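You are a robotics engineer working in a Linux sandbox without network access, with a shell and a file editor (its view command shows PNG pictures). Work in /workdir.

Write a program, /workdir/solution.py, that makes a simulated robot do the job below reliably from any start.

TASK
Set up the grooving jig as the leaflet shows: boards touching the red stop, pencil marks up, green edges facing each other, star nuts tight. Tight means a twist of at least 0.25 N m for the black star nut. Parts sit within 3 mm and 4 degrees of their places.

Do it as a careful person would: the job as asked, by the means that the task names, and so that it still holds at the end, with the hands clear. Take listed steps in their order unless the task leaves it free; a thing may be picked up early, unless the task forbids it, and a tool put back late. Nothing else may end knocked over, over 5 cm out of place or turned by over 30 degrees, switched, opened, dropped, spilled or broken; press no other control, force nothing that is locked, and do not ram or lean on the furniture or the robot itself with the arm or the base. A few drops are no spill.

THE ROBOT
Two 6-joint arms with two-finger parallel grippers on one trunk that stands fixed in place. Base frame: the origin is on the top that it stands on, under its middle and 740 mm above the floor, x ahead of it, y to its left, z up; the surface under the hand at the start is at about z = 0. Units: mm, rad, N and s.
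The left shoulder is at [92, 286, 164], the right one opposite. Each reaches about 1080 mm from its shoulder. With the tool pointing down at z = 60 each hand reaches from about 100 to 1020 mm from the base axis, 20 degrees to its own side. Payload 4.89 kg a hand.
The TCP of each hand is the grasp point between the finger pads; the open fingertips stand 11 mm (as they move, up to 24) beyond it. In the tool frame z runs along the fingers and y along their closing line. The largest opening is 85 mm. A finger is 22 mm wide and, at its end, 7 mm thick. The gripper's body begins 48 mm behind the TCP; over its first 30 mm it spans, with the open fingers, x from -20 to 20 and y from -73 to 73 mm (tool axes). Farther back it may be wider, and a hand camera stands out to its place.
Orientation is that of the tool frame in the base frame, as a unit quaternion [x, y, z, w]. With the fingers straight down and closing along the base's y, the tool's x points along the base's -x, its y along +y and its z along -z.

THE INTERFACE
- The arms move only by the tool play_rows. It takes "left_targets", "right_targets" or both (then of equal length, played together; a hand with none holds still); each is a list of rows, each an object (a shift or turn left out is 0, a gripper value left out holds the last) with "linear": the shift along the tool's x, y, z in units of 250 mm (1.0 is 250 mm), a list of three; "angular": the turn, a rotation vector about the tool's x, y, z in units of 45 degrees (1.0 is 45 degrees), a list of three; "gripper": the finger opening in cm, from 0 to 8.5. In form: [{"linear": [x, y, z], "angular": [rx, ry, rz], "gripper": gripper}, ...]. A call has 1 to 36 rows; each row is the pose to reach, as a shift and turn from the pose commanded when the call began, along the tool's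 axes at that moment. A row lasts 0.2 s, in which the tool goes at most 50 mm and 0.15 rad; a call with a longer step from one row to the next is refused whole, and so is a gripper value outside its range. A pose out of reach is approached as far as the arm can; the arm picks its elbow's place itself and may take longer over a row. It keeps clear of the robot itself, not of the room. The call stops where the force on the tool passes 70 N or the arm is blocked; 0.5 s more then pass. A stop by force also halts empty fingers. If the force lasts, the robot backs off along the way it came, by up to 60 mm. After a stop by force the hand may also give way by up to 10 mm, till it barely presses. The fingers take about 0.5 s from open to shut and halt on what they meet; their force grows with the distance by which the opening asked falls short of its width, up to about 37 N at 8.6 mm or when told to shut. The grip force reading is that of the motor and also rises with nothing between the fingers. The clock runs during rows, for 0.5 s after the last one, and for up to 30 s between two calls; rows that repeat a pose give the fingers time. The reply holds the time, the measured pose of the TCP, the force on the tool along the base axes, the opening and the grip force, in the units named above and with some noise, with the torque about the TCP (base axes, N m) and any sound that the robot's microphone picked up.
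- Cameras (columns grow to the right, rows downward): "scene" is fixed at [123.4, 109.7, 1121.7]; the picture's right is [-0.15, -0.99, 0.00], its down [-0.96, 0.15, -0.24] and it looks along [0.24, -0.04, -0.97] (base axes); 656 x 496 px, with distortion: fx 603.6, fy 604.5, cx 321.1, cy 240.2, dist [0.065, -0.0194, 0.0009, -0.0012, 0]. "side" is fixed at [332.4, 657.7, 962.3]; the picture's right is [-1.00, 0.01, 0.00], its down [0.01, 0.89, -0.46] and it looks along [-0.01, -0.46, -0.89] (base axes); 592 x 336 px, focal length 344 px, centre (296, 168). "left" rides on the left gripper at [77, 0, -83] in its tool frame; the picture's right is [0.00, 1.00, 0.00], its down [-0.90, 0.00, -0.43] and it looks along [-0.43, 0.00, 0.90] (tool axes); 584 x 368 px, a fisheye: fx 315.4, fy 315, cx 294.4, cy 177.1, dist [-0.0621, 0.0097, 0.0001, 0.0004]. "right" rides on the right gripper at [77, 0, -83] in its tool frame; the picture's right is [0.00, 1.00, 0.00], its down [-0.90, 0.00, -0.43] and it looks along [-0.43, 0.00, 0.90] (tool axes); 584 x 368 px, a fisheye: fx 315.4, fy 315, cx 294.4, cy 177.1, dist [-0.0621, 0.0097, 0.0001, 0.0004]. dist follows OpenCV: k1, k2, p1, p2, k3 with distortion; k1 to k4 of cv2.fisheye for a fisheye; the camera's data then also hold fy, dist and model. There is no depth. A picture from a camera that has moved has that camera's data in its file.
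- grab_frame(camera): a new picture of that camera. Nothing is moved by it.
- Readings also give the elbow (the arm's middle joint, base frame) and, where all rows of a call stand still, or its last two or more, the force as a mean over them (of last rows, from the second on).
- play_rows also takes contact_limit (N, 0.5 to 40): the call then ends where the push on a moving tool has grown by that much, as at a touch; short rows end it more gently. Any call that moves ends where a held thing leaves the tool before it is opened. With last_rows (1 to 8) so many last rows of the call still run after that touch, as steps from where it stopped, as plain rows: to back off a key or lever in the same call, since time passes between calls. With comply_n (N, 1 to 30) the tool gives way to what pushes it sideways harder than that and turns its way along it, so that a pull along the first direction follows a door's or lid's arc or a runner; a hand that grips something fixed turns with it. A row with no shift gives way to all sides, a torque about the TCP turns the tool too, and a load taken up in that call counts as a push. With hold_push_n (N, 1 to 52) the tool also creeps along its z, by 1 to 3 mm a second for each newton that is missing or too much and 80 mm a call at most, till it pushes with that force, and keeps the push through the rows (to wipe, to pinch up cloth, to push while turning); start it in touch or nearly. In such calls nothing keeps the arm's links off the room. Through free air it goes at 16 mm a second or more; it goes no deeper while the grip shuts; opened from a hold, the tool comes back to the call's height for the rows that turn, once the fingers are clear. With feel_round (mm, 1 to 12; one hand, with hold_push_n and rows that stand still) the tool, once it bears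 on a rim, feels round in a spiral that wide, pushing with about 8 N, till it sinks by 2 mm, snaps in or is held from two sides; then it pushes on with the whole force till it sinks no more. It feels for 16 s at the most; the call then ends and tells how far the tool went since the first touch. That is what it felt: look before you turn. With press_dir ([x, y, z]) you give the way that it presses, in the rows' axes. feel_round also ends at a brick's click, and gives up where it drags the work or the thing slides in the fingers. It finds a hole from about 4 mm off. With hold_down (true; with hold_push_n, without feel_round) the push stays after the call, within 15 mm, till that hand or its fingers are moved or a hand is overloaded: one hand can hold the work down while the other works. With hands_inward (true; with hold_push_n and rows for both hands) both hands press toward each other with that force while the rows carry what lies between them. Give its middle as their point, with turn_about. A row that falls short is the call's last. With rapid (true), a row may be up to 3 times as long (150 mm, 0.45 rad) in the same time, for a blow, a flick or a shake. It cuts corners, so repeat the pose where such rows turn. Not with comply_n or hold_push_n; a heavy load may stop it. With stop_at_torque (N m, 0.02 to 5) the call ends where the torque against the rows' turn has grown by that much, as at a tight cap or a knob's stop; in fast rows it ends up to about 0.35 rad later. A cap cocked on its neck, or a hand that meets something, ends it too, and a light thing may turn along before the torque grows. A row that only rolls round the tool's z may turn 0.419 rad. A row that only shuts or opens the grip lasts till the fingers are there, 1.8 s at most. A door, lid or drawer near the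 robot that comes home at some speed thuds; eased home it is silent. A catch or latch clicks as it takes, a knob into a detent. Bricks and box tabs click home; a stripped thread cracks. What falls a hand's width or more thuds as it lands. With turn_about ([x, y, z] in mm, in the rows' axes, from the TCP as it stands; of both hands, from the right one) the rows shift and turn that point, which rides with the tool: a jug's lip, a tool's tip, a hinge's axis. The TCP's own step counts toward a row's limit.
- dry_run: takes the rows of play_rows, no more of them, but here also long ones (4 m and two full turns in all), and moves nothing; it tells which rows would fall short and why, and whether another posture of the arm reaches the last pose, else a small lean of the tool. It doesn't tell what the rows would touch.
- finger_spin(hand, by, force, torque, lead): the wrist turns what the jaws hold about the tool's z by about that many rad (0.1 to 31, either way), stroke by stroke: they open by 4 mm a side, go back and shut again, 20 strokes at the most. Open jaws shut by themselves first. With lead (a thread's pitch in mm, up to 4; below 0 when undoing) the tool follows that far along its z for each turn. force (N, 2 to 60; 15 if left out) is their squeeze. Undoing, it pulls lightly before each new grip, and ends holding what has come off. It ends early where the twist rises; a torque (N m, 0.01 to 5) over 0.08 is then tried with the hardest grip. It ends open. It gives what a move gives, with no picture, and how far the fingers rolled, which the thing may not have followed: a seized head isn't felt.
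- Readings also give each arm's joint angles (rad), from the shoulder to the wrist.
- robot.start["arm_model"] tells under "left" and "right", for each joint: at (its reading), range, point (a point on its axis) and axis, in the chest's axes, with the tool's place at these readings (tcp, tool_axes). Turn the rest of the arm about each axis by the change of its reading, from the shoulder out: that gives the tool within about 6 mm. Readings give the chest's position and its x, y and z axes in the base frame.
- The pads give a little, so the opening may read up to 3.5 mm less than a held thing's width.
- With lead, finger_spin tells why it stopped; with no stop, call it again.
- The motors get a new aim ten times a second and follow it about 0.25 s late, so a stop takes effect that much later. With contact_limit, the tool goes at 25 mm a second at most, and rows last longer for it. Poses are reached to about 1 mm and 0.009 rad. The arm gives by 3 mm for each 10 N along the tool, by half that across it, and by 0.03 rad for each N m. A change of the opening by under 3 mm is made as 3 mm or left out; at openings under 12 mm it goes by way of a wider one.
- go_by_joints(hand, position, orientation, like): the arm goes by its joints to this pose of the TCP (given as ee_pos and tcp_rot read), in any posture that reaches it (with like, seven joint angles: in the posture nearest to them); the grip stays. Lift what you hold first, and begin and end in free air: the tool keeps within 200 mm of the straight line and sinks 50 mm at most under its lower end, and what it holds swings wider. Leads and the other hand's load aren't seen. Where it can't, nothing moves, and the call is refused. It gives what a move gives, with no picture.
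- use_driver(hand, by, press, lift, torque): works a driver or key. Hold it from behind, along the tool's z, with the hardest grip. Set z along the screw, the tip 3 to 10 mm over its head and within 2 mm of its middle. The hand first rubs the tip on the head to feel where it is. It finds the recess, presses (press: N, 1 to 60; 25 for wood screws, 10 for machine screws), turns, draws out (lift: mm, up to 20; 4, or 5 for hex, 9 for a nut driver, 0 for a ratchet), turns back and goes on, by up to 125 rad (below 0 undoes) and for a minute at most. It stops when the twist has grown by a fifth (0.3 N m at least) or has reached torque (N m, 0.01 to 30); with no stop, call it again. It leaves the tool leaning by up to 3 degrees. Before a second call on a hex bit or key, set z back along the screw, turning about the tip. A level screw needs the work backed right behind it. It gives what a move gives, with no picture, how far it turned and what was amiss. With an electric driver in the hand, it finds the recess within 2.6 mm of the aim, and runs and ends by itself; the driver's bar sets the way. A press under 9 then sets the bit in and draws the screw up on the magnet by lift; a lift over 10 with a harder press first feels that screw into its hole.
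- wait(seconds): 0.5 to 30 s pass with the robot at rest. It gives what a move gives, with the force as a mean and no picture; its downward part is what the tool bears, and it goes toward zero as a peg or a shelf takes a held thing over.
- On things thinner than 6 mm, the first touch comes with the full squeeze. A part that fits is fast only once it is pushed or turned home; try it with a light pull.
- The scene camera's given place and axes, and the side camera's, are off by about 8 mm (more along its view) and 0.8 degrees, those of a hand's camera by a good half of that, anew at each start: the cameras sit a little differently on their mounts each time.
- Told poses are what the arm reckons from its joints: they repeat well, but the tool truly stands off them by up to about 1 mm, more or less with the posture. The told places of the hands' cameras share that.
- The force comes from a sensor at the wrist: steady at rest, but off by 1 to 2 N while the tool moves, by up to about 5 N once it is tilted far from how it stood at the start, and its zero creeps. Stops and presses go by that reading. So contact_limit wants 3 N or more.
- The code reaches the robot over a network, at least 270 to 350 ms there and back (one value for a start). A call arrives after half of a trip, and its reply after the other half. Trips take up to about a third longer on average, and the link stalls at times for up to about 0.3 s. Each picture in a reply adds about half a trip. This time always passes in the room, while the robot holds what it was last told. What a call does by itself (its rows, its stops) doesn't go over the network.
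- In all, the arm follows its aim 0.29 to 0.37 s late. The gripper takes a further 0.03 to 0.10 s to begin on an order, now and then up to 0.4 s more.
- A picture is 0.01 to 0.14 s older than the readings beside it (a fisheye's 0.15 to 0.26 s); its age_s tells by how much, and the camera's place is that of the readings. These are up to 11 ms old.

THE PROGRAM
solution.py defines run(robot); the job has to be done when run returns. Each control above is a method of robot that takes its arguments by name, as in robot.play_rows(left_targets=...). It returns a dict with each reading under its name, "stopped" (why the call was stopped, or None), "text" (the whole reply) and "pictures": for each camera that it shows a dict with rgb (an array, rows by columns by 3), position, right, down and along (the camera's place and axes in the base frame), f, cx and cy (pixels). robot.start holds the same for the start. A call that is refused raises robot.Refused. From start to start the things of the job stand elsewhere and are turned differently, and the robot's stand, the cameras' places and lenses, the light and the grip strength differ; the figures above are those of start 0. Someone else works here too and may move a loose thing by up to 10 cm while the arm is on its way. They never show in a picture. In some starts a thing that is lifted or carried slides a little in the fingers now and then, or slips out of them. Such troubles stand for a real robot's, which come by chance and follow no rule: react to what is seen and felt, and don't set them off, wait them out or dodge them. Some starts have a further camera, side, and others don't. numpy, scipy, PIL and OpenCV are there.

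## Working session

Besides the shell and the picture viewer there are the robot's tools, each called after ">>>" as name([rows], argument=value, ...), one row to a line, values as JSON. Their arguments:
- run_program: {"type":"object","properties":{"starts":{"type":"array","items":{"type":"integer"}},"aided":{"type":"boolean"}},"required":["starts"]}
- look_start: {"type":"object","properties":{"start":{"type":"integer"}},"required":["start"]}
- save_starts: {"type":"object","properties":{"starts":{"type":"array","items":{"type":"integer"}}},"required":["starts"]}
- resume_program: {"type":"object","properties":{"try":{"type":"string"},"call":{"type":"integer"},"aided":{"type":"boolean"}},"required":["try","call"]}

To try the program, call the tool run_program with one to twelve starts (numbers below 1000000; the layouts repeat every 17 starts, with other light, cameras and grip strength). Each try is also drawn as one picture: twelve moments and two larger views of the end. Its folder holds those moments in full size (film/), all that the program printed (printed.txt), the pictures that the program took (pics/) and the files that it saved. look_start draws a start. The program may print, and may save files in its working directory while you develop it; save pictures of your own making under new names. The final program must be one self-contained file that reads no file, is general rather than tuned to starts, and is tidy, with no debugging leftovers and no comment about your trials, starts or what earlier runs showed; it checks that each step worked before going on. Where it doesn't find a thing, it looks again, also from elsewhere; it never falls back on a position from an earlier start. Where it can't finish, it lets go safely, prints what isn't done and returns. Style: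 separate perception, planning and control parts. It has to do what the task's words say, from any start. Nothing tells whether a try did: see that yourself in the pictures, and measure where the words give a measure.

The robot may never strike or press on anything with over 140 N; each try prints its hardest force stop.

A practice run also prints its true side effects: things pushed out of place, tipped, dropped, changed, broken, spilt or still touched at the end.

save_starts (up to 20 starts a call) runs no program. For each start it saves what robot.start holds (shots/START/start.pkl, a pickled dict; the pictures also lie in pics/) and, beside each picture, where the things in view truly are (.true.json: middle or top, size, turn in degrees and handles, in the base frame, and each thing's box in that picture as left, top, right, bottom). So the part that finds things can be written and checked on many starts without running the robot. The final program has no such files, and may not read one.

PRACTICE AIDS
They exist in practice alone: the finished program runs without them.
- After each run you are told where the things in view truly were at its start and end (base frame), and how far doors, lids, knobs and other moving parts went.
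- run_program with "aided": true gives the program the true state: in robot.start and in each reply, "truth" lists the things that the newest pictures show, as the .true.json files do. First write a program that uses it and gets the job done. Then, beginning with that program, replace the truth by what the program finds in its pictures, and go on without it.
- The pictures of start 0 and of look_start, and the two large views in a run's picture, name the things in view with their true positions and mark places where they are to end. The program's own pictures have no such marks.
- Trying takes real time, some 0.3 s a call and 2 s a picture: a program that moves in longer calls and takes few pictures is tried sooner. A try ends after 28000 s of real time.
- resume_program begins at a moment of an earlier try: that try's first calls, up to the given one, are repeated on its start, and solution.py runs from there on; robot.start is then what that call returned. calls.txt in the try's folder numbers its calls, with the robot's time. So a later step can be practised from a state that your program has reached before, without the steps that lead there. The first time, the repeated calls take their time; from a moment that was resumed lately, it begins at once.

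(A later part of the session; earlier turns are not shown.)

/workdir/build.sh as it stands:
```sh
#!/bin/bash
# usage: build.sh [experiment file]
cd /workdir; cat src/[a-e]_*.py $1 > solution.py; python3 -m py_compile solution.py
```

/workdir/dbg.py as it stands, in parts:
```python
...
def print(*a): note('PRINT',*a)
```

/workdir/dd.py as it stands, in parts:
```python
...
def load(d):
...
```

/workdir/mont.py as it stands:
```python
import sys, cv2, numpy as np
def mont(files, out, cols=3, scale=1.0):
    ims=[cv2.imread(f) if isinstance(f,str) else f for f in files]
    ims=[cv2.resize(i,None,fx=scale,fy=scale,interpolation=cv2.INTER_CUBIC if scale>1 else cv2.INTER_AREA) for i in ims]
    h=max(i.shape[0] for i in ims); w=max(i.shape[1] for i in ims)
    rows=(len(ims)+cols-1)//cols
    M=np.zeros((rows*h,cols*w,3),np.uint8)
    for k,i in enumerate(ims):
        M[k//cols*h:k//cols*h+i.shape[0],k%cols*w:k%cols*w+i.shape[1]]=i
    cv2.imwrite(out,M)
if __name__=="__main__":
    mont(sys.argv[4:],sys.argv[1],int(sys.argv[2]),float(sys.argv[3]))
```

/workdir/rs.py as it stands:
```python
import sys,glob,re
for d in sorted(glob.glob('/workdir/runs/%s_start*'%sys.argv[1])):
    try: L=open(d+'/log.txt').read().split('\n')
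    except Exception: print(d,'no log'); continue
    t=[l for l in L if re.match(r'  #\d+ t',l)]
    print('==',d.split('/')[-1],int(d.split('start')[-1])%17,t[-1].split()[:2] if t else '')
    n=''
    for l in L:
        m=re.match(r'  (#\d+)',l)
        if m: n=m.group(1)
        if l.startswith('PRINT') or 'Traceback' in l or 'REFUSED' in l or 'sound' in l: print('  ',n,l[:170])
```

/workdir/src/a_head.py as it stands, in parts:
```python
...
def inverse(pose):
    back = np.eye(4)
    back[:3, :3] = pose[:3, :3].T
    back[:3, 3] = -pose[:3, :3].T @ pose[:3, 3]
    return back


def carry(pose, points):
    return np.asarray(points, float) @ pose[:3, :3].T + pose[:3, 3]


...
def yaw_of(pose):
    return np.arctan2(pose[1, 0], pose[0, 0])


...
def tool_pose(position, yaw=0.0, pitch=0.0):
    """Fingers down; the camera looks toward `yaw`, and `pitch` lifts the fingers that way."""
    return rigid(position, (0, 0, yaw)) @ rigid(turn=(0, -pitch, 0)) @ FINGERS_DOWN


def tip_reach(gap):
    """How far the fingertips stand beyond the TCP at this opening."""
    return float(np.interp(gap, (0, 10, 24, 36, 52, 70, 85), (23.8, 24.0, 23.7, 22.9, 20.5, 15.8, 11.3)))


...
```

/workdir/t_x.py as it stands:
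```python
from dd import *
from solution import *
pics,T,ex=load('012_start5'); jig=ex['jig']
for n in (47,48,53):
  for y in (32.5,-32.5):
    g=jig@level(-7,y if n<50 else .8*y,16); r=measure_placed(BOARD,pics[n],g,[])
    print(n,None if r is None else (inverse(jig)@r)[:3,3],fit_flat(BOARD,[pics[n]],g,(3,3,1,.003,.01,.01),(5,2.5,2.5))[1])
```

```bash
cd /workdir && cat src/a_head.py src/d_control.py; cat inj.py dbg.py expf.py why.py
```

```text
"""Sets up the grooving jig: two boards, two fence strips, two guide rails, four washers, four star nuts.

Units are mm, rad, N and s. A pose is a 4 x 4 matrix in the robot's base frame.
The file has five parts: geometry, perception, planning, control and the job itself.
"""
import contextlib
import itertools
from collections import Counter
from dataclasses import dataclass
from functools import cached_property

import cv2
import numpy as np
from scipy import ndimage
from scipy.spatial.transform import Rotation


# ======================================================================================
# Geometry
# ======================================================================================

UP = np.array([0.0, 0.0, 1.0])


def rigid(position=(0, 0, 0), turn=(0, 0, 0)):
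    """The pose with this position and this rotation vector."""
    pose = np.eye(4)
    pose[:3, :3] = cv2.Rodrigues(np.asarray(turn, float))[0]
    pose[:3, 3] = position
    return pose


def level(x=0.0, y=0.0, z=0.0, yaw=0.0):
    return rigid((x, y, z), (0, 0, yaw))


def inverse(pose):
    back = np.eye(4)
    back[:3, :3] = pose[:3, :3].T
    back[:3, 3] = -pose[:3, :3].T @ pose[:3, 3]
    return back


def carry(pose, points):
    return np.asarray(points, float) @ pose[:3, :3].T + pose[:3, 3]


def shifted(pose, shift):
    moved = pose.copy()
    moved[:3, 3] += shift
    return moved


def turn_of(pose):
    return Rotation.from_matrix(pose[:3, :3]).as_rotvec()


def yaw_of(pose):
    return np.arctan2(pose[1, 0], pose[0, 0])


def tilt_of(pose):
    return np.arccos(np.clip(pose[2, 2], -1, 1))


def wrap(angle, period=2 * np.pi):
    return (angle + period / 2) % period - period / 2


def length(vectors):
    return np.linalg.norm(vectors, axis=-1)


def unit(vectors):
    return vectors / np.maximum(length(vectors), 1e-9)[..., None]


def heading(angle):
    return np.stack([np.cos(angle), np.sin(angle), np.zeros_like(angle)], -1)


def turn_between(start, end):
    """The shortest rotation vector that takes one unit vector to another."""
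    axis = np.cross(start, end)
    if length(axis) < 1e-6 and np.dot(start, end) < 0:
        return np.pi * unit(np.cross(start, (0.6, 0.8, 0.1)))
    return unit(axis) * np.arctan2(length(axis), np.dot(start, end))


def leant(pose, axis):
    """The pose, turned no more than it takes to bring its z onto `axis`."""
    return rigid(pose[:3, 3], turn_between(pose[:3, 2], axis)) @ shifted(pose, -pose[:3, 3])


# ---------------------------------------------------------------------------- the hand

FINGERS_DOWN = np.diag([-1.0, 1.0, -1.0, 1.0])
CAMERA_LEAN = np.radians(25.45)
CAMERA_BLOCK = ((20, -28, -120), (100, 28, -68))
FULL_GAP, FINGER_HALF = 85.0, 11.0


def tool_pose(position, yaw=0.0, pitch=0.0):
    """Fingers down; the camera looks toward `yaw`, and `pitch` lifts the fingers that way."""
    return rigid(position, (0, 0, yaw)) @ rigid(turn=(0, -pitch, 0)) @ FINGERS_DOWN


def tip_reach(gap):
    """How far the fingertips stand beyond the TCP at this opening."""
    return float(np.interp(gap, (0, 10, 24, 36, 52, 70, 85), (23.8, 24.0, 23.7, 22.9, 20.5, 15.8, 11.3)))


def slant_of(tool):
    """How far the fingers point away from straight down."""
    return np.pi - tilt_of(tool)


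def hand_blocks(gap):
    """The gripper as boxes (low corner, high corner) in the tool frame."""
    tip, half = tip_reach(gap), gap / 2
    blocks = [((-20, -46 - 0.32 * gap, -78), (20, 46 + 0.32 * gap, -48)),
              ((-38, -45, -142), (38, 45, -78))]
    for low, high, width, inner, outer in ((-12, 0, FINGER_HALF, 0, 8), (-24, -12, FINGER_HALF, 0, 12.5),
                                           (-38, -24, FINGER_HALF, 0, 15), (-48 - tip, -38, 20, -2, 33)):
        blocks.append(((-width, half + inner, tip + low), (width, half + outer, tip + high)))
        blocks.append(((-width, -half - outer, tip + low), (width, -half - inner, tip + high)))
    return np.array(blocks, float)


# ---------------------------------------------------------------------------- the kit
# The jig's frame lies in the middle of its top, with x toward the red stop.

JIG_TOP = 18.0
JIG_HALF = (190.0, 105.0)
BENCH_HALF, BENCH_BACK = 615.0, 455.0    # from the jig to the bench's ends, and to the wall behind it
STOP_FACE, STOP_BACK, STOP_HALF, STOP_HEIGHT = 160.5, 180.5, 50.0, 14.0
STUD_X, STUD_Y, STUD_RADIUS, STUD_HEIGHT = 62.55, 71.3, 4.0, 37.0
CORNER_SIGNS = np.array([(1, 1, 0), (1, -1, 0), (-1, 1, 0), (-1, -1, 0)], float)
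STUDS = CORNER_SIGNS * (STUD_X, STUD_Y, 0)
SCREWS = CORNER_SIGNS * (172.2, 88.1, 0)


@dataclass(eq=False)
class Kind:
    """A kind of part. Its frame lies in the middle of its top, with x along it."""
    name: str
    length: float
    width: float
    thickness: float
    material: str = ""
    hole_offset: float = 0.0
    mark: tuple = ()      # a material, and the spots where it shows only if the part lies the right way round
    discs: tuple = ()     # what a round part is made of: (radius, top, bottom)
    ridges: tuple = ()

    @property
    def block(self):
        return np.array([(-self.length / 2, -self.width / 2, -self.thickness), (self.length / 2, self.width / 2, 0)])

    @property
    def middle(self):
        """The middle of what the fingers hold."""
        return (self.discs[0][2] if self.discs else -self.thickness) / 2 * UP

    def solids(self, pose):
        """The part as (frame, boxes in that frame) pairs."""
        if not self.discs:
            return [(pose, [self.block, *self.ridges])]
        blocks = [((-radius, -0.35 * radius, bottom), (radius, 0.35 * radius, top)) for radius, top, bottom in self.discs]
        return [(pose @ level(yaw=turn * np.pi / 4), blocks) for turn in range(4)]

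    def underside(self, pose):
        """The height of the part's lowest point."""
        if not self.discs:
            return carry(pose, list(itertools.product(*self.block.T)))[:, 2].min()
        return pose[2, 3] + min(height * pose[2, 2] - radius * length(pose[2, :2])
                                for radius, *heights in self.discs for height in heights)


BOARD = Kind("board", 320, 52, 16, "maple", mark=("maple", [(x, y, 0) for x in (-147, -149, -151) for y in (-1, 0, 1)]))
STRIP = Kind("fence strip", 240, 36, 16, "walnut", STUD_X)
RAIL = Kind("guide rail", 192, 40, 12, "beech", STUD_Y, ("green", [(x, -17, 0) for x in range(-90, 91, 10)]))
WASHER = Kind("washer", 24, 24, 2, discs=((12, 0, -2),))
NUT = Kind("star nut", 39.5, 39.5, 25, discs=((19.75, 0, -13), (9.5, -13, -25)))
HARDWARE_BOARD = Kind("hardware board", 400, 52, 9, "plywood",
                      ridges=tuple(((x - 3, -18, 0), (x + 3, 18, 8)) for x in (-66, -22, 22, 66)))
HOLE_RADIUS, GREEN_BAND, PENCIL_SPACING, THREAD_PITCH = 4.5, 6.0, 36.0, 1.25
LEAFLET_WIDTH, LEAFLET_LENGTH, LEAFLET_SLOPE = 420.0, 297.0, np.radians(63)


# ======================================================================================
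# Control
# ======================================================================================

ROW_SHIFT, ROW_TURN, ROWS_PER_CALL = 45.0, 0.14, 36


class Setback(Exception):
    """Something did not go as planned."""


class Hand:
    """One arm with its gripper and camera. Moves are given as poses of the tool."""

    def __init__(self, rig, side):
        self.rig, self.side = rig, side
        self.lens = Lens(rig.robot.start["pictures"][side])
        self.arm = ArmModel(rig.robot.start["arm_model"][side], rig.robot.start["chest position"])
        self.aim, self.grip = self.pose, None

    def read(self, name):
        return self.rig.reply[f"{self.side}_{name}"]

    @property
    def pose(self):
        return rigid(self.read("ee_pos"), Rotation.from_quat(self.read("tcp_rot")).as_rotvec())

    @property
    def gap(self):
        return self.read("finger_gap")

    @property
    def holds(self):
        return self.grip is not None and abs(self.gap - self.grip.part.kind.width) < 5

    def track_aim(self, goal):
        """Rows count from the pose last commanded, which the arm meets but for a little friction."""
        miss = inverse(goal) @ self.pose
        share = 0.25 if length(miss[:3, 3]) < 0.9 and length(turn_of(miss)) < 0.008 else 1.0
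        self.aim = goal @ rigid(share * miss[:3, 3], share * turn_of(miss))

    def play(self, poses, gap=None, **options):
        """Runs through the poses, one a row; tells why it stopped, or None."""
        for first in range(0, len(poses), ROWS_PER_CALL):
            batch = poses[first:first + ROWS_PER_CALL]
            steps = inverse(poses[first - 1] if first else self.aim) @ np.array(batch)
            opening = {} if gap is None else {"gripper": float(np.clip(gap, 0, FULL_GAP)) / 10}
            rows = [{"linear": (step[:3, 3] / 250).tolist(), "angular": (turn_of(step) / (np.pi / 4)).tolist(), **opening}
                    for step in steps]
            stopped = self.rig.call("play_rows", **{f"{self.side}_targets": rows}, **options)["stopped"]
            self.track_aim(batch[-1])
            if stopped:
                return stopped
        return None

    def move(self, *goals, gap=None, step=ROW_SHIFT):
        """Goes through the goals in free air; an arm that lags is given time."""
        for way in (goals, goals[-1:]):
            stopped = self.play(self.arm.rows_through([self.aim, *way], step, ROW_TURN) + [way[-1]], gap)
            miss = inverse(way[-1]) @ self.pose
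            if stopped:
                raise Setback(stopped)
            if length(miss[:3, 3]) < 6 and length(turn_of(miss)) < 0.06:
                return
        raise Setback("the arm did not get there")

    def feel(self, goal, force=4.0, step=4.0):
        """Moves gently toward the goal; tells whether something stopped the tool."""
        return bool(self.play(self.arm.rows_through([self.aim, goal], step, ROW_TURN), contact_limit=force))

    def rise(self, height, gap=None):
        self.move(shifted(self.aim, height * UP), gap=gap, step=25)

    def set_gap(self, gap):
        self.play([self.aim] * 2, gap)

    def feel_for_hole(self, force):
        self.play([self.aim] * 3, hold_push_n=force, feel_round=3)
        self.aim = self.pose

    def wipe(self, shift, force):
        """Moves the tool along a surface while it presses on it."""
        self.play(self.arm.rows_through([self.aim, shifted(self.aim, shift)], 4, ROW_TURN), hold_push_n=force)
        self.aim = self.pose

    def spin(self, angle, torque):
        """Turns a nut with the fingers; tells how far they rolled and whether the twist reached the torque."""
        reply = self.rig.call("finger_spin", hand=self.side, by=angle, force=15, torque=torque,
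                              lead=THREAD_PITCH * np.sign(angle))
        self.aim = self.pose
        return abs(reply["fingers rolled"]), "torque asked for" in (reply["stopped"] or "")

    def look(self):
        data = self.rig.call("grab_frame", camera=self.side)["pictures"][self.side]
        return Picture(data, self.lens, self.pose, self.gap, self.rig.arm_balls())


class Rig:
    """The robot, its newest readings and its two hands."""

    def __init__(self, robot):
        self.robot, self.reply = robot, robot.start
        self.hands = {side: Hand(self, side) for side in PARKED}

    def call(self, name, **arguments):
        try:
            reply = getattr(self.robot, name)(**arguments)
        except self.robot.Refused as refusal:
            raise Setback(f"the robot refused: {refusal}") from refusal
        self.reply = {**self.reply, **reply}
        return reply

    def arm_balls(self, sides=PARKED):
        return np.concatenate([self.hands[side].arm.balls(self.hands[side].pose[None])[0] for side in sides])

_call2=Rig.call; _rng=[]; _dropped={}
def _inj(self,name,**k):
    if not _rng: _rng.append(np.random.default_rng(int(abs(self.robot.start['pictures']['left']['rgb'].astype(int).sum()))))
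    side='left' if 'left_targets' in k else 'right'; h=self.hands[side]; rows=k.get(side+'_targets',[])
    if name=='play_rows' and h.grip and h.holds and len(k)==1 and len(rows)>=6:
        kind=h.grip.part.kind
        if _dropped.get(kind.name,0)<INJ_MAX.get(kind.name,0) and _rng[0].random()<INJ_P:
            _dropped[kind.name]=_dropped.get(kind.name,0)+1
            n=int(_rng[0].integers(1,len(rows)-1)); rows=[dict(r) for r in rows[:n+3]]
            for r in rows[n:]: r['gripper']=(kind.width+8)/10
            _call2(self,name,**{side+'_targets':rows})
            r=_call2(self,name,**{side+'_targets':[{'gripper':(kind.width-10)/10}]*2})
            return {**r,'stopped':'INJECTED drop'}
    return _call2(self,name,**k)
Rig.call=_inj
INJ_P=0.3; INJ_MAX={'board':1,'fence strip':1,'guide rail':1,'washer':3,'star nut':2}


# ---- debugging harness (not part of the solution)
import pickle as _pk, time as _tm, traceback as _tb
np.set_printoptions(precision=2,suppress=True,linewidth=220)
_LOG=[]; _PICS=[]; _G={}
_LOGF=[]
def note(*a):
    if not _LOGF: _LOGF.append(open('log.txt','w',buffering=1))
    _LOGF[0].write(' '.join(str(x) for x in a)+'\n')
def keep(*a):
    with open('dump.pkl','ab') as f: _pk.dump(a,f)
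def _fmt(v):
    if isinstance(v,np.ndarray) and v.shape==(4,4): return '<%s y%.2f t%.2f>'%(' '.join('%.2f'%x for x in v[:3,3]),np.degrees(yaw_of(v)),np.degrees(min(tilt_of(v),np.pi-tilt_of(v)) if _G.get('fold') else tilt_of(v)))
    if isinstance(v,Slot): return 'slot:'+v.kind.name+str(v.pose[:2,3].round())
    if isinstance(v,(tuple,list)): return '('+', '.join(_fmt(x) for x in v[:10])+')'
    if isinstance(v,(float,np.floating)): return '%.2f'%v
    if isinstance(v,Kind): return v.name
    if isinstance(v,Part): return v.kind.name+_fmt(v.pose)
    if isinstance(v,Grip): return 'Grip(%s %s hold%s o%.0f)'%(v.side,_fmt(v.part),_fmt(v.hold),v.opening)
    if isinstance(v,Hand): return v.side
    if isinstance(v,Picture): return 'pic%s'%getattr(v,'n','')
    if isinstance(v,(str,int,bool,np.bool_,type(None))): return str(v)[:160]
    if isinstance(v,np.ndarray) and v.size<8: return str(v)
    return type(v).__name__
_call=Rig.call
def _c(self,name,**k):
    _G['n']=_G.get('n',0)+1
    try: r=_call(self,name,**k)
    except Exception as e: note('  #%d'%_G['n'],name,'REFUSED',e); raise
    if 'truth' in r and r['truth']:
        keep('truth',_G['n'],[{q:t[q] for q in t if q in('name','centre','yaw','tilt')} for t in r['truth']])
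    if name!='grab_frame':
        side=k.get('hand') or ('left' if 'left_targets' in k else 'right'); h=self.hands[side]; rows=k.get(side+'_targets',[])
        o={a:b for a,b in k.items() if not a.endswith('targets') and a!='hand'}
        note('  #%d t%.1f'%(_G['n'],self.reply['time_s']),name if name!='play_rows' else '',side[0],'%dr'%len(rows),o or '',_fmt(h.pose),'F',np.array(h.read('force')),'T',np.array(h.read('ft_torque')),'gap',h.gap,h.read('grip_force'),('STOP '+r['stopped'][:150]) if r.get('stopped') else '')
        extra=[l for l in r.get('text','').split('\n') if l.strip() and not l.startswith(('left_','right_','time_s','chest','stopped'))]
        extra=[l for l in extra if 'joints allow' not in l]
        if extra: note('      TEXT',' | '.join(extra)[:500])
    return r
Rig.call=_c
_look=Hand.look
def _l(self):
    p=_look(self); p.n=len(_PICS); p.side=self.side; _PICS.append(0); keep('pic',dict(raw=cv2.imencode('.png',p.raw.astype(np.uint8))[1],told=p.told,tool=p.tool,gap=p.gap,balls=p.arm_balls,side=p.side),dict(focal=p.lens.focal,centre=p.lens.centre,terms=p.lens.terms,correction=p.lens.correction,tint=p.lens.table_tint)); note('  #%d look %s pic%d'%(_G['n'],self.side,p.n),_fmt(p.tool)); return p
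Hand.look=_l
def trace(owner,*names):
    for name in names:
        get=(lambda n:owner.get(n)) if isinstance(owner,dict) else (lambda n:getattr(owner,n,None))
        if get(name) is None: continue
        def mk(f,name):
            def w(*a,**k):
                args=', '.join(_fmt(x) for x in a[(0 if isinstance(owner,dict) else 1):])
                if not isinstance(owner,dict): note('>',name,args)
                t=_tm.process_time()
                try: r=f(*a,**k)
                except Setback as e: note('! Setback in',name,e); raise
                if isinstance(owner,dict): note('  =',name,args,'->',_fmt(r),'%.1fs'%(_tm.process_time()-t))
                elif r is not None: note('<',name,_fmt(r))
                return r
            return w
        w=mk(get(name),name)
        if isinstance(owner,dict): owner[name]=w
        else: setattr(owner,name,w)
trace(globals(),'find_jig','find_leaflet','calibrate','find_flat','find_round','fit_held_flat','fit_lying','refit_round','measure_lying','measure_again','measure_placed')
_fj=fit_jig
def fit_jig(p,g,parts):
    r=_fj(p,g,parts); note('  = fit_jig',_fmt(inverse(g)@r)); return r
trace(Worker,'take','line_up','set_down','push','press','release','slip_over_studs','lay','drag')
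trace(Scout,'search','examine')
trace(Planner,'regrip','drag')
trace(Job,'see_to','see_on_stud','square_boards','unscrew','fingers_round','recover')
_ins=Scout.inspect
def _i(self,*a):
    r=_ins(self,*a); note('INSPECT',' '.join(p.kind.name[-5:]+_fmt(inverse(self.scene.jig)@p.pose) for p in self.scene.placed if not p.kind.discs),'unseen',len(r[1])); return r
Scout.inspect=_i
_ts=Scout.take_stock
def _t(self,p):
    _ts(self,p); keep('extra',dict(jig=self.scene.jig,leaflet=self.scene.leaflet)); note('STOCK',' '.join(p.kind.name[-5:]+'(%.0f %.0f %.0f y%.0f t%.0f)'%(*p.pose[:3,3],np.degrees(yaw_of(p.pose)),np.degrees(tilt_of(p.pose))) for p in self.scene.parts if not p.placed))
Scout.take_stock=_t
_go=Scout.go
def _g(self,hand,goal,gap=None):
    try: _go(self,hand,goal,gap)
    except Setback as e:
        if 'free way' in str(e): note('NOWAY',hand.side,_fmt(hand.aim),_fmt(goal)); keep('noway',_G['n'],hand.side,hand.aim,goal,hand.gap,gap,hand.grip and (hand.grip.part.kind.name,hand.grip.hold),self.scene.things(hand.grip and hand.grip.part),self.rig.arm_balls([OTHER_SIDE[hand.side]]))
        raise
Scout.go=_g
def print(*a): note('PRINT',*a)
def run(robot):
    import builtins,resource
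    try: Job(robot).do()
    except Exception: note(_tb.format_exc()); builtins.print(_tb.format_exc()[-500:])
    note('PRINT cpu %d s, %d MB'%(_tm.process_time(),resource.getrusage(0).ru_maxrss//1024))
import sys,re,subprocess
# context of each setback: the lines before it
run=sys.argv[1]; pat=sys.argv[2] if len(sys.argv)>2 else ''; n=int(sys.argv[3]) if len(sys.argv)>3 else 5
L=open('runs/%s/log.txt'%run).read().split('\n')
for k,l in enumerate(L):
    if l.startswith('PRINT') and ':' in l and re.search(pat,l):
        for m in L[k-n-1:k-1]:
            m=re.sub(r' T \[.*?\]','',m); m=re.sub(r'(\d\.\d)\d',r'\1',m); print(re.sub(' +',' ',m)[:230])
        print('***',l)
```

```bash
cd /workdir && sed -n 286,372p src/c_plan.py; python3 rs.py 021 2>&1 | cut -c1-200 | head -120
```

```text
        near[..., :3] = (near[..., :3] - poses[:, None, :3, 3]) @ poses[:, :3, :3]
        near[..., 3] += np.resize(self.SHYNESS, near.shape[1])
        between = length(balls[:, :, None, :3] - self.other_arm[:, :3]) - balls[:, :, None, 3] - self.other_arm[:, 3]
        gaps = [self.body.gap_to_boxes(poses, self.obstacles), self.body.gap_to_balls(near), between.min((1, 2)) - 15,
                self.obstacles.gap_to_balls(balls[:, self.arm.BALLS_OF_FOOT:]) - 5]
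        return np.where(self.arm.solve(poses)[2] > 0.04, np.min(gaps, 0), -1e3)

    def along(self, poses):
        return self.clearance(self.arm.rows_through(poses, 15, 0.08)).min()

    def route(self, start, goal):
        """Poses through which the tool gets clear from start to goal, or None."""
        ends = self.clearance([start, goal])
        if ends[1] < 0:
            return None
        needed = min(self.MARGIN, ends.min() - 1)

        def free(*poses):
            return self.along(poses) >= needed

        def ways():
            yield []
            for lift in (0, 50):
                rises = [(end, max(start[2, 3], goal[2, 3]) + lift - end[2, 3]) for end in (start, goal)]
                yield [shifted(end, rise * UP) for end, rise in rises if rise > 1]
            outward, inward, stops = [], [], self.stops_between(start, goal)
            for stop in stops[self.clearance(stops) > needed][:120]:
                if free(start, stop):
                    outward.append(stop)
                    yield from ([stop, *more] for more in [[]] + [[other] for other in inward[:4]])
                if free(stop, goal):
                    inward.append(stop)
                    yield from ([other, stop] for other in outward[:4])

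        return next(([*way, goal] for way in ways() if free(start, *way, goal)), None)

    def stops_between(self, start, goal):
        """Poses scattered about the straight way, none lower than its lower end; those first that lengthen it least."""
        chance, cost = np.random.default_rng(0), np.array([1, 1, 1, 300, 300, 300, 150])
        start, goal = self.arm.split(start), self.arm.split(goal)
        stops = start + np.clip(chance.uniform(-0.2, 1.2, (500, 1)), 0, 1) * (goal - start)
        stops += chance.uniform(0.5, 2, (500, 1)) * chance.normal(0, (90, 90, 0, 0, 0, 0, 0.5), stops.shape)
        stops[:, 2] = chance.uniform(min(start[2], goal[2]), max(start[2], goal[2]) + 120, 500)
        order = np.argsort(length((stops - start) * cost) + length((stops - goal) * cost))
        return np.array([self.arm.join(stop) for stop in stops[order]])


PARKED = {"left": tool_pose((300, 720, 400), 0.8), "right": tool_pose((300, -720, 400), -0.8)}
OTHER_SIDE = {"left": "right", "right": "left"}
GRIP_DEPTH, PINCH_START, RELEASE, MOST_SLANT = 9.5, 2.5, 4.5, np.radians(56)
ROUND_YAWS = np.radians(np.add.outer((0, 30, 15, 45), np.arange(0, 360, 60))).ravel()


def lift_for(kind):
    """How high a part is lifted: over all that lies about, and a long part higher, as it may swing."""
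    return 72 + 0.09 * kind.length


@dataclass
class Grip:
    """A way to hold a part: `hold` is the tool's pose in the part's frame."""
    side: str
    part: Part
    hold: np.ndarray
    opening: float

    def tool_at(self, part_pose):
        return part_pose @ self.hold


def is_pinch(kind, hold):
    return kind is WASHER and carry(inverse(hold), kind.middle)[2] > tip_reach(kind.width)


def hold_with_tips_at(kind, tips):
    return tips @ rigid((0, 0, -tip_reach(kind.width)))


def flat_holds(kind, plain):
    """Holds across a flat part, handiest first; `plain` ones are upright and near its middle."""
    offsets = np.arange(0, 46 if plain else kind.length / 2 - 14, 15)
    leans = (0,) if plain else np.radians((0, 15, -15, 30, -30))
    options = itertools.product(np.r_[offsets, -offsets[1:]], leans, (GRIP_DEPTH, GRIP_DEPTH - 2), (0, np.pi))
    for offset, lean, depth, yaw in sorted(options, key=lambda one: abs(one[0]) + 120 * abs(one[1]) - 20 * one[2]):
        yield hold_with_tips_at(kind, tool_pose((offset, 0, 8 * abs(np.sin(lean)) - depth), yaw, lean))


== 021_start102 0 ['#862', 't2667.0']
   #73 PRINT board 2: INJECTED drop
   #172 PRINT fence strip 1: INJECTED drop
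   #311 PRINT washer 1: INJECTED drop
   #343 PRINT washer 1: INJECTED drop
   #376 PRINT washer 1: the fingers did not get hold of the washer
   #409 PRINT washer 1: the fingers did not get hold of the washer
   #441 PRINT washer 1: INJECTED drop
   #475 PRINT washer 1: the fingers did not get hold of the washer
   #646 PRINT star nut 2: INJECTED drop
   #676 PRINT star nut 2: INJECTED drop
   #862 PRINT The jig is set up.
   #862 PRINT cpu 298 s, 313 MB
== 021_start110 8 ['#700', 't2110.7']
   #130 PRINT fence strip 1: INJECTED drop
   #466 PRINT star nut 1: INJECTED drop
   #501 PRINT star nut 1: INJECTED drop
   #532 PRINT star nut 1: the star nut has slipped
   #700 PRINT The jig is set up.
   #700 PRINT cpu 148 s, 305 MB
== 021_start111 9 ['#653', 't2072.5']
   #136 PRINT fence strip 1: INJECTED drop
   #241 PRINT guide rail 1: INJECTED drop
   #442 PRINT star nut 1: INJECTED drop
   #527 PRINT star nut 3: the star nut is not where it was
   #560 PRINT star nut 3: INJECTED drop
   #653 PRINT The jig is set up.
   #653 PRINT cpu 183 s, 322 MB
== 021_start89 4 ['#646', 't1632.5']
   #48 PRINT board 1: the fingers did not get hold of the board
   #73 PRINT board 1: the fingers did not get hold of the board
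   #99 PRINT board 1: INJECTED drop
   #235 PRINT fence strip 2: INJECTED drop
   #298 PRINT guide rail 1: INJECTED drop
   #441 PRINT washer 3: INJECTED drop
   #472 PRINT washer 3: INJECTED drop
   #496 PRINT washer 3: the washer is not where it was
   #530 PRINT washer 3: stopped in row 20 (right hand): the held thing left the tool; the commanded pose is now the measured one
   #555 PRINT washer 3: the washer is not where it was
   #576 PRINT washer 3: there is no free way for the arm
   #596 PRINT washer 3: there is no free way for the arm
   #625 PRINT washer 3: the fingers did not get hold of the washer
   #646 PRINT washer 3: there is no free way for the arm
   #646 PRINT Not done: washer 3, washer 4, star nut 1, star nut 2, star nut 3, star nut 4, the last check
   #646 PRINT cpu 422 s, 309 MB
== 021_start90 5 ['#648', 't2005.5']
   #75 PRINT board 2: INJECTED drop
   #186 PRINT fence strip 1: INJECTED drop
   #464 PRINT star nut 1: INJECTED drop
   #579 PRINT star nut 4: INJECTED drop
   #648 PRINT The jig is set up.
   #648 PRINT cpu 138 s, 310 MB
== 021_start96 11 ['#940', 't2365.2']
   #53 PRINT board 1: INJECTED drop
   #204 PRINT fence strip 2: INJECTED drop
   #289 PRINT guide rail 1: INJECTED drop
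   #375 PRINT washer 1: INJECTED drop
   #412 PRINT washer 1: stopped in row 1 (left hand): the held thing left the tool; the commanded pose is now the measured one
   #445 PRINT washer 1: the fingers did not get hold of the washer
   #474 PRINT washer 1: stopped in row 5 (left hand): the held thing left the tool; the commanded pose is now the measured one
   #507 PRINT washer 1: the fingers did not get hold of the washer
   #544 PRINT washer 1: stopped in row 3 (left hand): the held thing left the tool; the commanded pose is now the measured one
   #660 PRINT washer 4: stopped in row 3 (left hand): the held thing left the tool; the commanded pose is now the measured one
   #696 PRINT washer 4: INJECTED drop
   #729 PRINT washer 4: the fingers did not get hold of the washer
   #767 PRINT washer 4: stopped in row 5 (left hand): the held thing left the tool; the commanded pose is now the measured one
   #809 PRINT washer 4: the fingers did not get hold of the washer
   #842 PRINT washer 4: the fingers did not get hold of the washer
   #872 PRINT washer 4: the washer is not where it was
   #905 PRINT washer 4: the fingers did not get hold of the washer
   #938 PRINT washer 4: the fingers did not get hold of the washer
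   #940 PRINT Not done: washer 4, star nut 1, star nut 2, star nut 3, star nut 4, the last check
   #940 PRINT cpu 414 s, 310 MB
== 021_start99 14 ['#765', 't2350.9']
   #52 PRINT board 1: INJECTED drop
   #218 PRINT fence strip 2: INJECTED drop
   #283 PRINT guide rail 1: INJECTED drop
   #343 PRINT guide rail 2: the guide rail has slipped
   #409 PRINT washer 1: INJECTED drop
   #474 PRINT washer 2: INJECTED drop
   #588 PRINT star nut 1: INJECTED drop
   #649 PRINT star nut 2: INJECTED drop
   #765 PRINT Not done: board 1 with its pencil marks up
   #765 PRINT cpu 268 s, 310 MB
```

```bash
cd /workdir && python3 why.py 021_start89 "board 1: the fingers" 16
```

```text
> examine board<261.7 112.5 16.0 y-170.3 t0.0>
 #39 t105.9 r 14r <262.3 113.0 148.0 y179.8 t179.7> F [0.1 0.4 0.3] gap 85.1 0.1 
 #40 look right pic16 <262.3 113.0 148.0 y179.8 t179.7>
 #41 t108.8 r 7r <262.1 113.0 147.9 y-90.0 t179.7> F [ 0. 0.4 -0.1] gap 85.1 0.1 
 #42 look right pic17 <262.1 113.0 147.9 y-90.0 t179.7>
 = fit_lying board, (pic16, pic17), <261.7 112.5 16.0 y-170.3 t0.0> -> (<261.9 112.5 16.0 y-170.4 t0.0>, 1.0) 0.1s
 = measure_lying board, (pic16, pic17), <261.7 112.5 16.0 y-170.3 t0.0> -> <261.9 112.5 16.0 y-170.4 t0.0> 0.1s
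> take Grip(right board<261.9 112.5 16.0 y-170.4 t0.0> hold<0.0 0.0 11.0 y180.0 t180.0> o64)
 #43 t113.4 r 15r <262.2 113.2 127.7 y9.4 t179.7> F [-0.2 0.5 0.4] gap 64.0 0.1 
 #44 look right pic18 <262.2 113.2 127.7 y9.4 t179.7>
 = measure_again board, pic18, <261.9 112.5 16.0 y-170.4 t0.0> -> <262.0 112.4 16.0 y-170.4 t0.0> 0.0s
 #45 t115.7 r 4r <262.0 112.5 55.2 y9.4 t179.7> F [-0.1 0.2 0.3] gap 64.0 0.0 
 #46 look right pic19 <262.0 112.5 55.2 y9.4 t179.7>
 = measure_again board, pic19, <262.0 112.4 16.0 y-170.4 t0.0> -> <262.0 112.4 16.0 y-170.4 t0.0> 0.0s
 #47 t119.2 r 9r {'contact_limit': 4.0} <262.2 112.9 29.6 y9.4 t179.7> F [0.1 0. 0.9] gap 64.3 0.4 STOP stopped in row 9 (right hand): the force on the tool changed by as much as was asked; the commanded pose now lies on the row's
 #48 t120.6 r 2r <262.2 113.0 29.7 y9.4 t179.7> F [-0.3 0.1 0.8] gap 64.3 0.5 
*** PRINT board 1: the fingers did not get hold of the board
 #63 t170.1 l 10r <262.0 111.8 147.8 y-148.0 t179.8> F [0. 0.2 0.9] gap 85.1 0.0 
 #64 look left pic26 <262.0 111.8 147.8 y-148.0 t179.8>
 #65 t173.0 l 7r <262.4 111.7 147.9 y-58.4 t179.7> F [-0.1 -0.1 0.7] gap 85.1 0.0 
 #66 look left pic27 <262.4 111.7 147.9 y-58.4 t179.7>
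 = fit_lying board, (pic26, pic27), <261.8 112.3 16.0 y-170.3 t0.0> -> (<262.2 112.9 16.0 y-170.3 t0.0>, 1.0) 0.1s
 = measure_lying board, (pic26, pic27), <261.8 112.3 16.0 y-170.3 t0.0> -> <262.2 112.9 16.0 y-170.3 t0.0> 0.1s
> take Grip(left board<262.2 112.9 16.0 y-170.3 t0.0> hold<15.0 0.0 11.0 y180.0 t180.0> o58)
 #67 t181.8 l 36r <248.4 109.8 128.5 y21.7 t179.7> F [ 0. -0.4 0.8] gap 58.4 0.1 
 #68 t183.4 l 3r <247.8 109.0 127.9 y9.8 t179.7> F [ 0.1 -1.1 0.9] gap 58.4 0.0 
 #69 look left pic28 <247.8 109.0 127.9 y9.8 t179.7>
 = measure_again board, pic28, <262.2 112.9 16.0 y-170.3 t0.0> -> <262.2 113.2 16.0 y-170.3 t0.0> 0.0s
 #70 t185.8 l 4r <247.2 110.5 54.8 y9.4 t179.6> F [-0.3 -0.4 0.5] gap 58.4 0.1 
 #71 look left pic29 <247.2 110.5 54.8 y9.4 t179.6>
 = measure_again board, pic29, <262.2 113.2 16.0 y-170.3 t0.0> -> <262.1 113.4 16.0 y-170.3 t0.0> 0.0s
 #72 t188.9 l 8r {'contact_limit': 4.0} <247.2 110.5 30.8 y9.4 t179.4> F [0.3 1.1 1.9] gap 58.4 0.1 STOP stopped in row 8 (left hand): the force on the tool changed by as much as was asked; the commanded pose now lies on the row's
 #73 t190.3 l 2r <247.2 110.4 30.9 y9.4 t179.5> F [0. 0.6 1.5] gap 58.4 0.0 
*** PRINT board 1: the fingers did not get hold of the board
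```

```bash
cd /workdir && cat sh.py | head -30; grep STOCK runs/021_start89/log.txt | head -2 | cut -c1-700; python3 sh.py 021_start89 16 17 19 29
```

```text
import sys
from dd import *
pics,T,ex=load(sys.argv[1]); ims=[]
for n in sys.argv[2:]:
    im=bgr(pics[int(n)]); cv2.putText(im,n,(5,20),0,.7,(0,255,255),2); ims.append(im)
while len(ims)%2: ims.append(ims[0]*0)
cv2.imwrite('v/a.png',np.vstack([np.hstack(ims[k:k+2]) for k in range(0,len(ims),2)]))
STOCK board(329 218 16 y176 t0) board(262 113 16 y-170 t0) strip(352 -359 16 y-8 t0) strip(379 354 16 y1 t0)  rail(308 -576 12 y19 t0)  rail(310 -453 12 y-164 t0) board(524 -149 9 y-89 t0) r nut(536 93 33 y56 t26) r nut(528 -410 22 y-76 t3) r nut(468 96 24 y-169 t1) r nut(527 -275 33 y-128 t1) asher(524 -215 22 y17 t4) asher(525 -83 18 y33 t2) asher(524 -127 20 y-66 t2) asher(524 -171 20 y101 t2)
STOCK board(329 218 16 y176 t0) board(262 112 16 y-170 t0) strip(378 354 16 y1 t0) strip(352 -359 16 y-8 t0)  rail(308 -576 12 y19 t0)  rail(309 -454 12 y-164 t0) board(525 -150 9 y-90 t0) r nut(523 -408 33 y46 t10) r nut(542 90 24 y115 t2) r nut(468 96 24 y-48 t3) r nut(527 -276 31 y-8 t3) asher(525 -216 19 y35 t1) asher(525 -84 19 y-169 t2) asher(525 -172 19 y-128 t3) asher(526 -128 18 y129 t1)
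```

View /workdir/v/a.png

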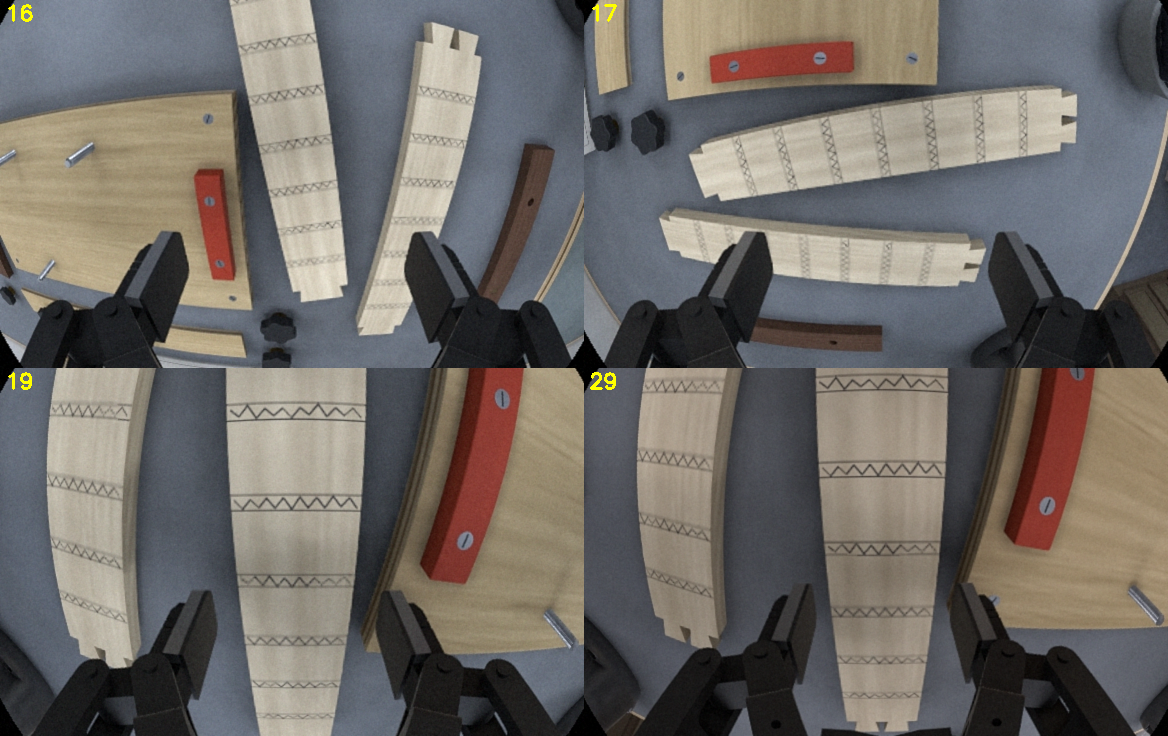

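```bash
cd /workdir && ./build.sh && cat dd.py && cat > /tmp/t1.py <<'E'
from dd import *
pics,T,ex=load('021_start89')
jig=ex['jig'] if isinstance(ex,dict) else ex
print(jig[:3,3],np.degrees(yaw_of(jig)))
for pos,yaw,gap in (((262.2,112.9,29.6),9.4,64.3),((247.2,110.5,30.8),9.4,58.4)):
    t=tool_pose(pos,np.radians(yaw))
    for sx in (-11,11):
        for y in (gap/2,gap/2+7):
            for s in (-1,1):
                p=carry(inverse(jig)@t,(sx,s*y,tip_reach(gap)))
                if abs(p[0])<215: print(sx,s*y,p.round(1))
E
PYTHONPATH=. python3 /tmp/t1.py; grep -n "take Grip" runs/021_start89/log.txt | head -5 | cut -c1-200
```

```text
import pickle,numpy as np,cv2,solution as S,glob
from mont import mont
np.set_printoptions(precision=2,suppress=True,linewidth=200)
L_=S.CAMERA_LEAN; CM=np.array([[0,-np.cos(L_),-np.sin(L_),76.8],[1,0,0,0],[0,-np.sin(L_),np.cos(L_),-83.6],[0,0,0,1]])
def records(d):
    d=d if '/' in d else glob.glob('/workdir/runs/'+d)[0]
    with open(d+'/dump.pkl','rb') as f:
        while 1:
            try: yield pickle.load(f)
            except Exception: return
def read(d):
    P,L,T,extra=[],{},[],None
    for r in records(d):
        if not isinstance(r[0],str): return r
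        if r[0]=='pic': P.append(r[1]); L[r[1]['side']]=r[2]
        if r[0]=='truth': T.append(r[1:])
        if r[0]=='extra': extra=r[1]
    return P,L,T,extra
class Lazy:
    def __init__(s,f,n): s.f,s.n,s.c=f,n,{}
    def __len__(s): return s.n
    def __getitem__(s,k):
        if isinstance(k,slice): return [s[i] for i in range(s.n)[k]]
        k=range(s.n)[k]
        if k not in s.c: s.c[k]=s.f(k)
        return s.c[k]
def raw(p): return p['raw'] if p['raw'].ndim==3 else cv2.imdecode(p['raw'],1)
def load(d):
    d=d if '/' in d else glob.glob('/workdir/runs/'+d)[0]
    P,L,T,extra=read(d); lens={}
    for k,l in L.items():
        q=S.Lens(dict(f=l['focal'][0],fy=l['focal'][1],cx=l['centre'][0],cy=l['centre'][1],dist=l['terms'],rgb=raw(P[0])))
        q.correction=l['correction']; q.table_tint=l['tint']; q.calibrated=True; lens[k]=q
    def mk(n):
        p=P[n]; t=p['told']; q=S.Picture(dict(right=t[:3,0],down=t[:3,1],along=t[:3,2],position=t[:3,3],rgb=raw(p)),lens[p['side']],p['tool'],p['gap'],p['balls']); q.n=n; q.side=p['side']; return q
    return Lazy(mk,len(P)),T,extra
def bgr(p): return np.ascontiguousarray(p.raw[:,:,::-1].astype(np.uint8))
def crop(p,pt,r=60,s=3,pts=None,g=1.0):
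    c=p.project(np.array(pt,float)); M=np.array([[s,0,(r-c[0])*s],[0,s,(r-c[1])*s]])
    im=cv2.warpAffine((255*(bgr(p)/255.)**g).astype(np.uint8),M,(2*r*s,2*r*s),flags=cv2.INTER_CUBIC)
    if pts is not None:
        for u in p.project(pts): cv2.circle(im,tuple(np.round(M@np.r_[u,1]).astype(int).tolist()),1,(0,0,255),-1)
    return im
66:> take Grip(right board<261.97 112.56 16.00 y-170.43 t0.00> hold<0.00 0.00 11.00 y180.00 t180.00> o64)
115:> take Grip(left board<262.26 112.95 16.00 y-170.34 t0.00> hold<15.00 0.00 11.00 y180.00 t180.00> o58)
165:> take Grip(right board<262.24 112.30 16.00 y-170.44 t0.00> hold<-15.00 0.00 11.00 y180.00 t180.00> o64)
218:> take Grip(left board<261.98 112.42 16.00 y-170.28 t0.00> hold<-15.00 0.00 11.00 y180.00 t180.00> o64)
263:> take Grip(right board<328.93 218.29 16.00 y176.02 t0.00> hold<0.00 0.00 11.00 y180.00 t180.00> o70)Traceback (most recent call last):
  File "/tmp/t1.py", line 1, in <module>
    from dd import *
  File "/workdir/dd.py", line 1, in <module>
    import pickle,numpy as np,cv2,solution as S,glob
ModuleNotFoundError: No module named 'cv2'
```

```bash
cd /workdir && echo $PYTHONPATH; sed -i '1a from solution import *' /tmp/t1.py; cp /tmp/t1.py t_x.py; python3 t_x.py; sed -n 165,172p runs/021_start89/log.txt | cut -c1-220
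```

```text
[ 329.94 -120.25   17.92] 90.12059533835861
-11 -32.15 [203.3  51.2  -5.6]
-11 -39.15 [196.4  50.1  -5.6]
11 -32.15 [199.8  72.9  -5.6]
11 -39.15 [192.9  71.8  -5.6]
-11 -29.2 [203.9  66.7  -6. ]
-11 -36.2 [197.   65.6  -6. ]
11 -29.2 [200.3  88.4  -6. ]
11 -36.2 [193.4  87.3  -6. ]
> take Grip(right board<262.24 112.30 16.00 y-170.44 t0.00> hold<-15.00 0.00 11.00 y180.00 t180.00> o64)
  #92 t249.5  r 18r  <277.40 114.80 128.10 y9.52 t179.84> F [0.  0.3 0.3] T [-0.06 -0.01 -0.01] gap 64.0 0.0 
  #93 look right pic38 <277.40 114.80 128.10 y9.52 t179.84>
  = measure_again board, pic38, <262.24 112.30 16.00 y-170.44 t0.00> -> <261.68 112.24 16.00 y-170.43 t0.00> 0.0s
  #94 t251.8  r 4r  <277.00 115.60 55.30 y9.40 t179.84> F [0.  0.2 0.5] T [-0.04 -0.02  0.03] gap 64.0 0.0 
  #95 look right pic39 <277.00 115.60 55.30 y9.40 t179.84>
  = measure_again board, pic39, <261.68 112.24 16.00 y-170.43 t0.00> -> <261.64 112.47 16.00 y-170.45 t0.00> 0.0s
  #96 t255.1  r 9r {'contact_limit': 4.0} <276.40 114.70 27.70 y9.98 t179.68> F [0.2 1.4 2.1] T [-0.09  0.01  0.02] gap 64.0 0.0 
```

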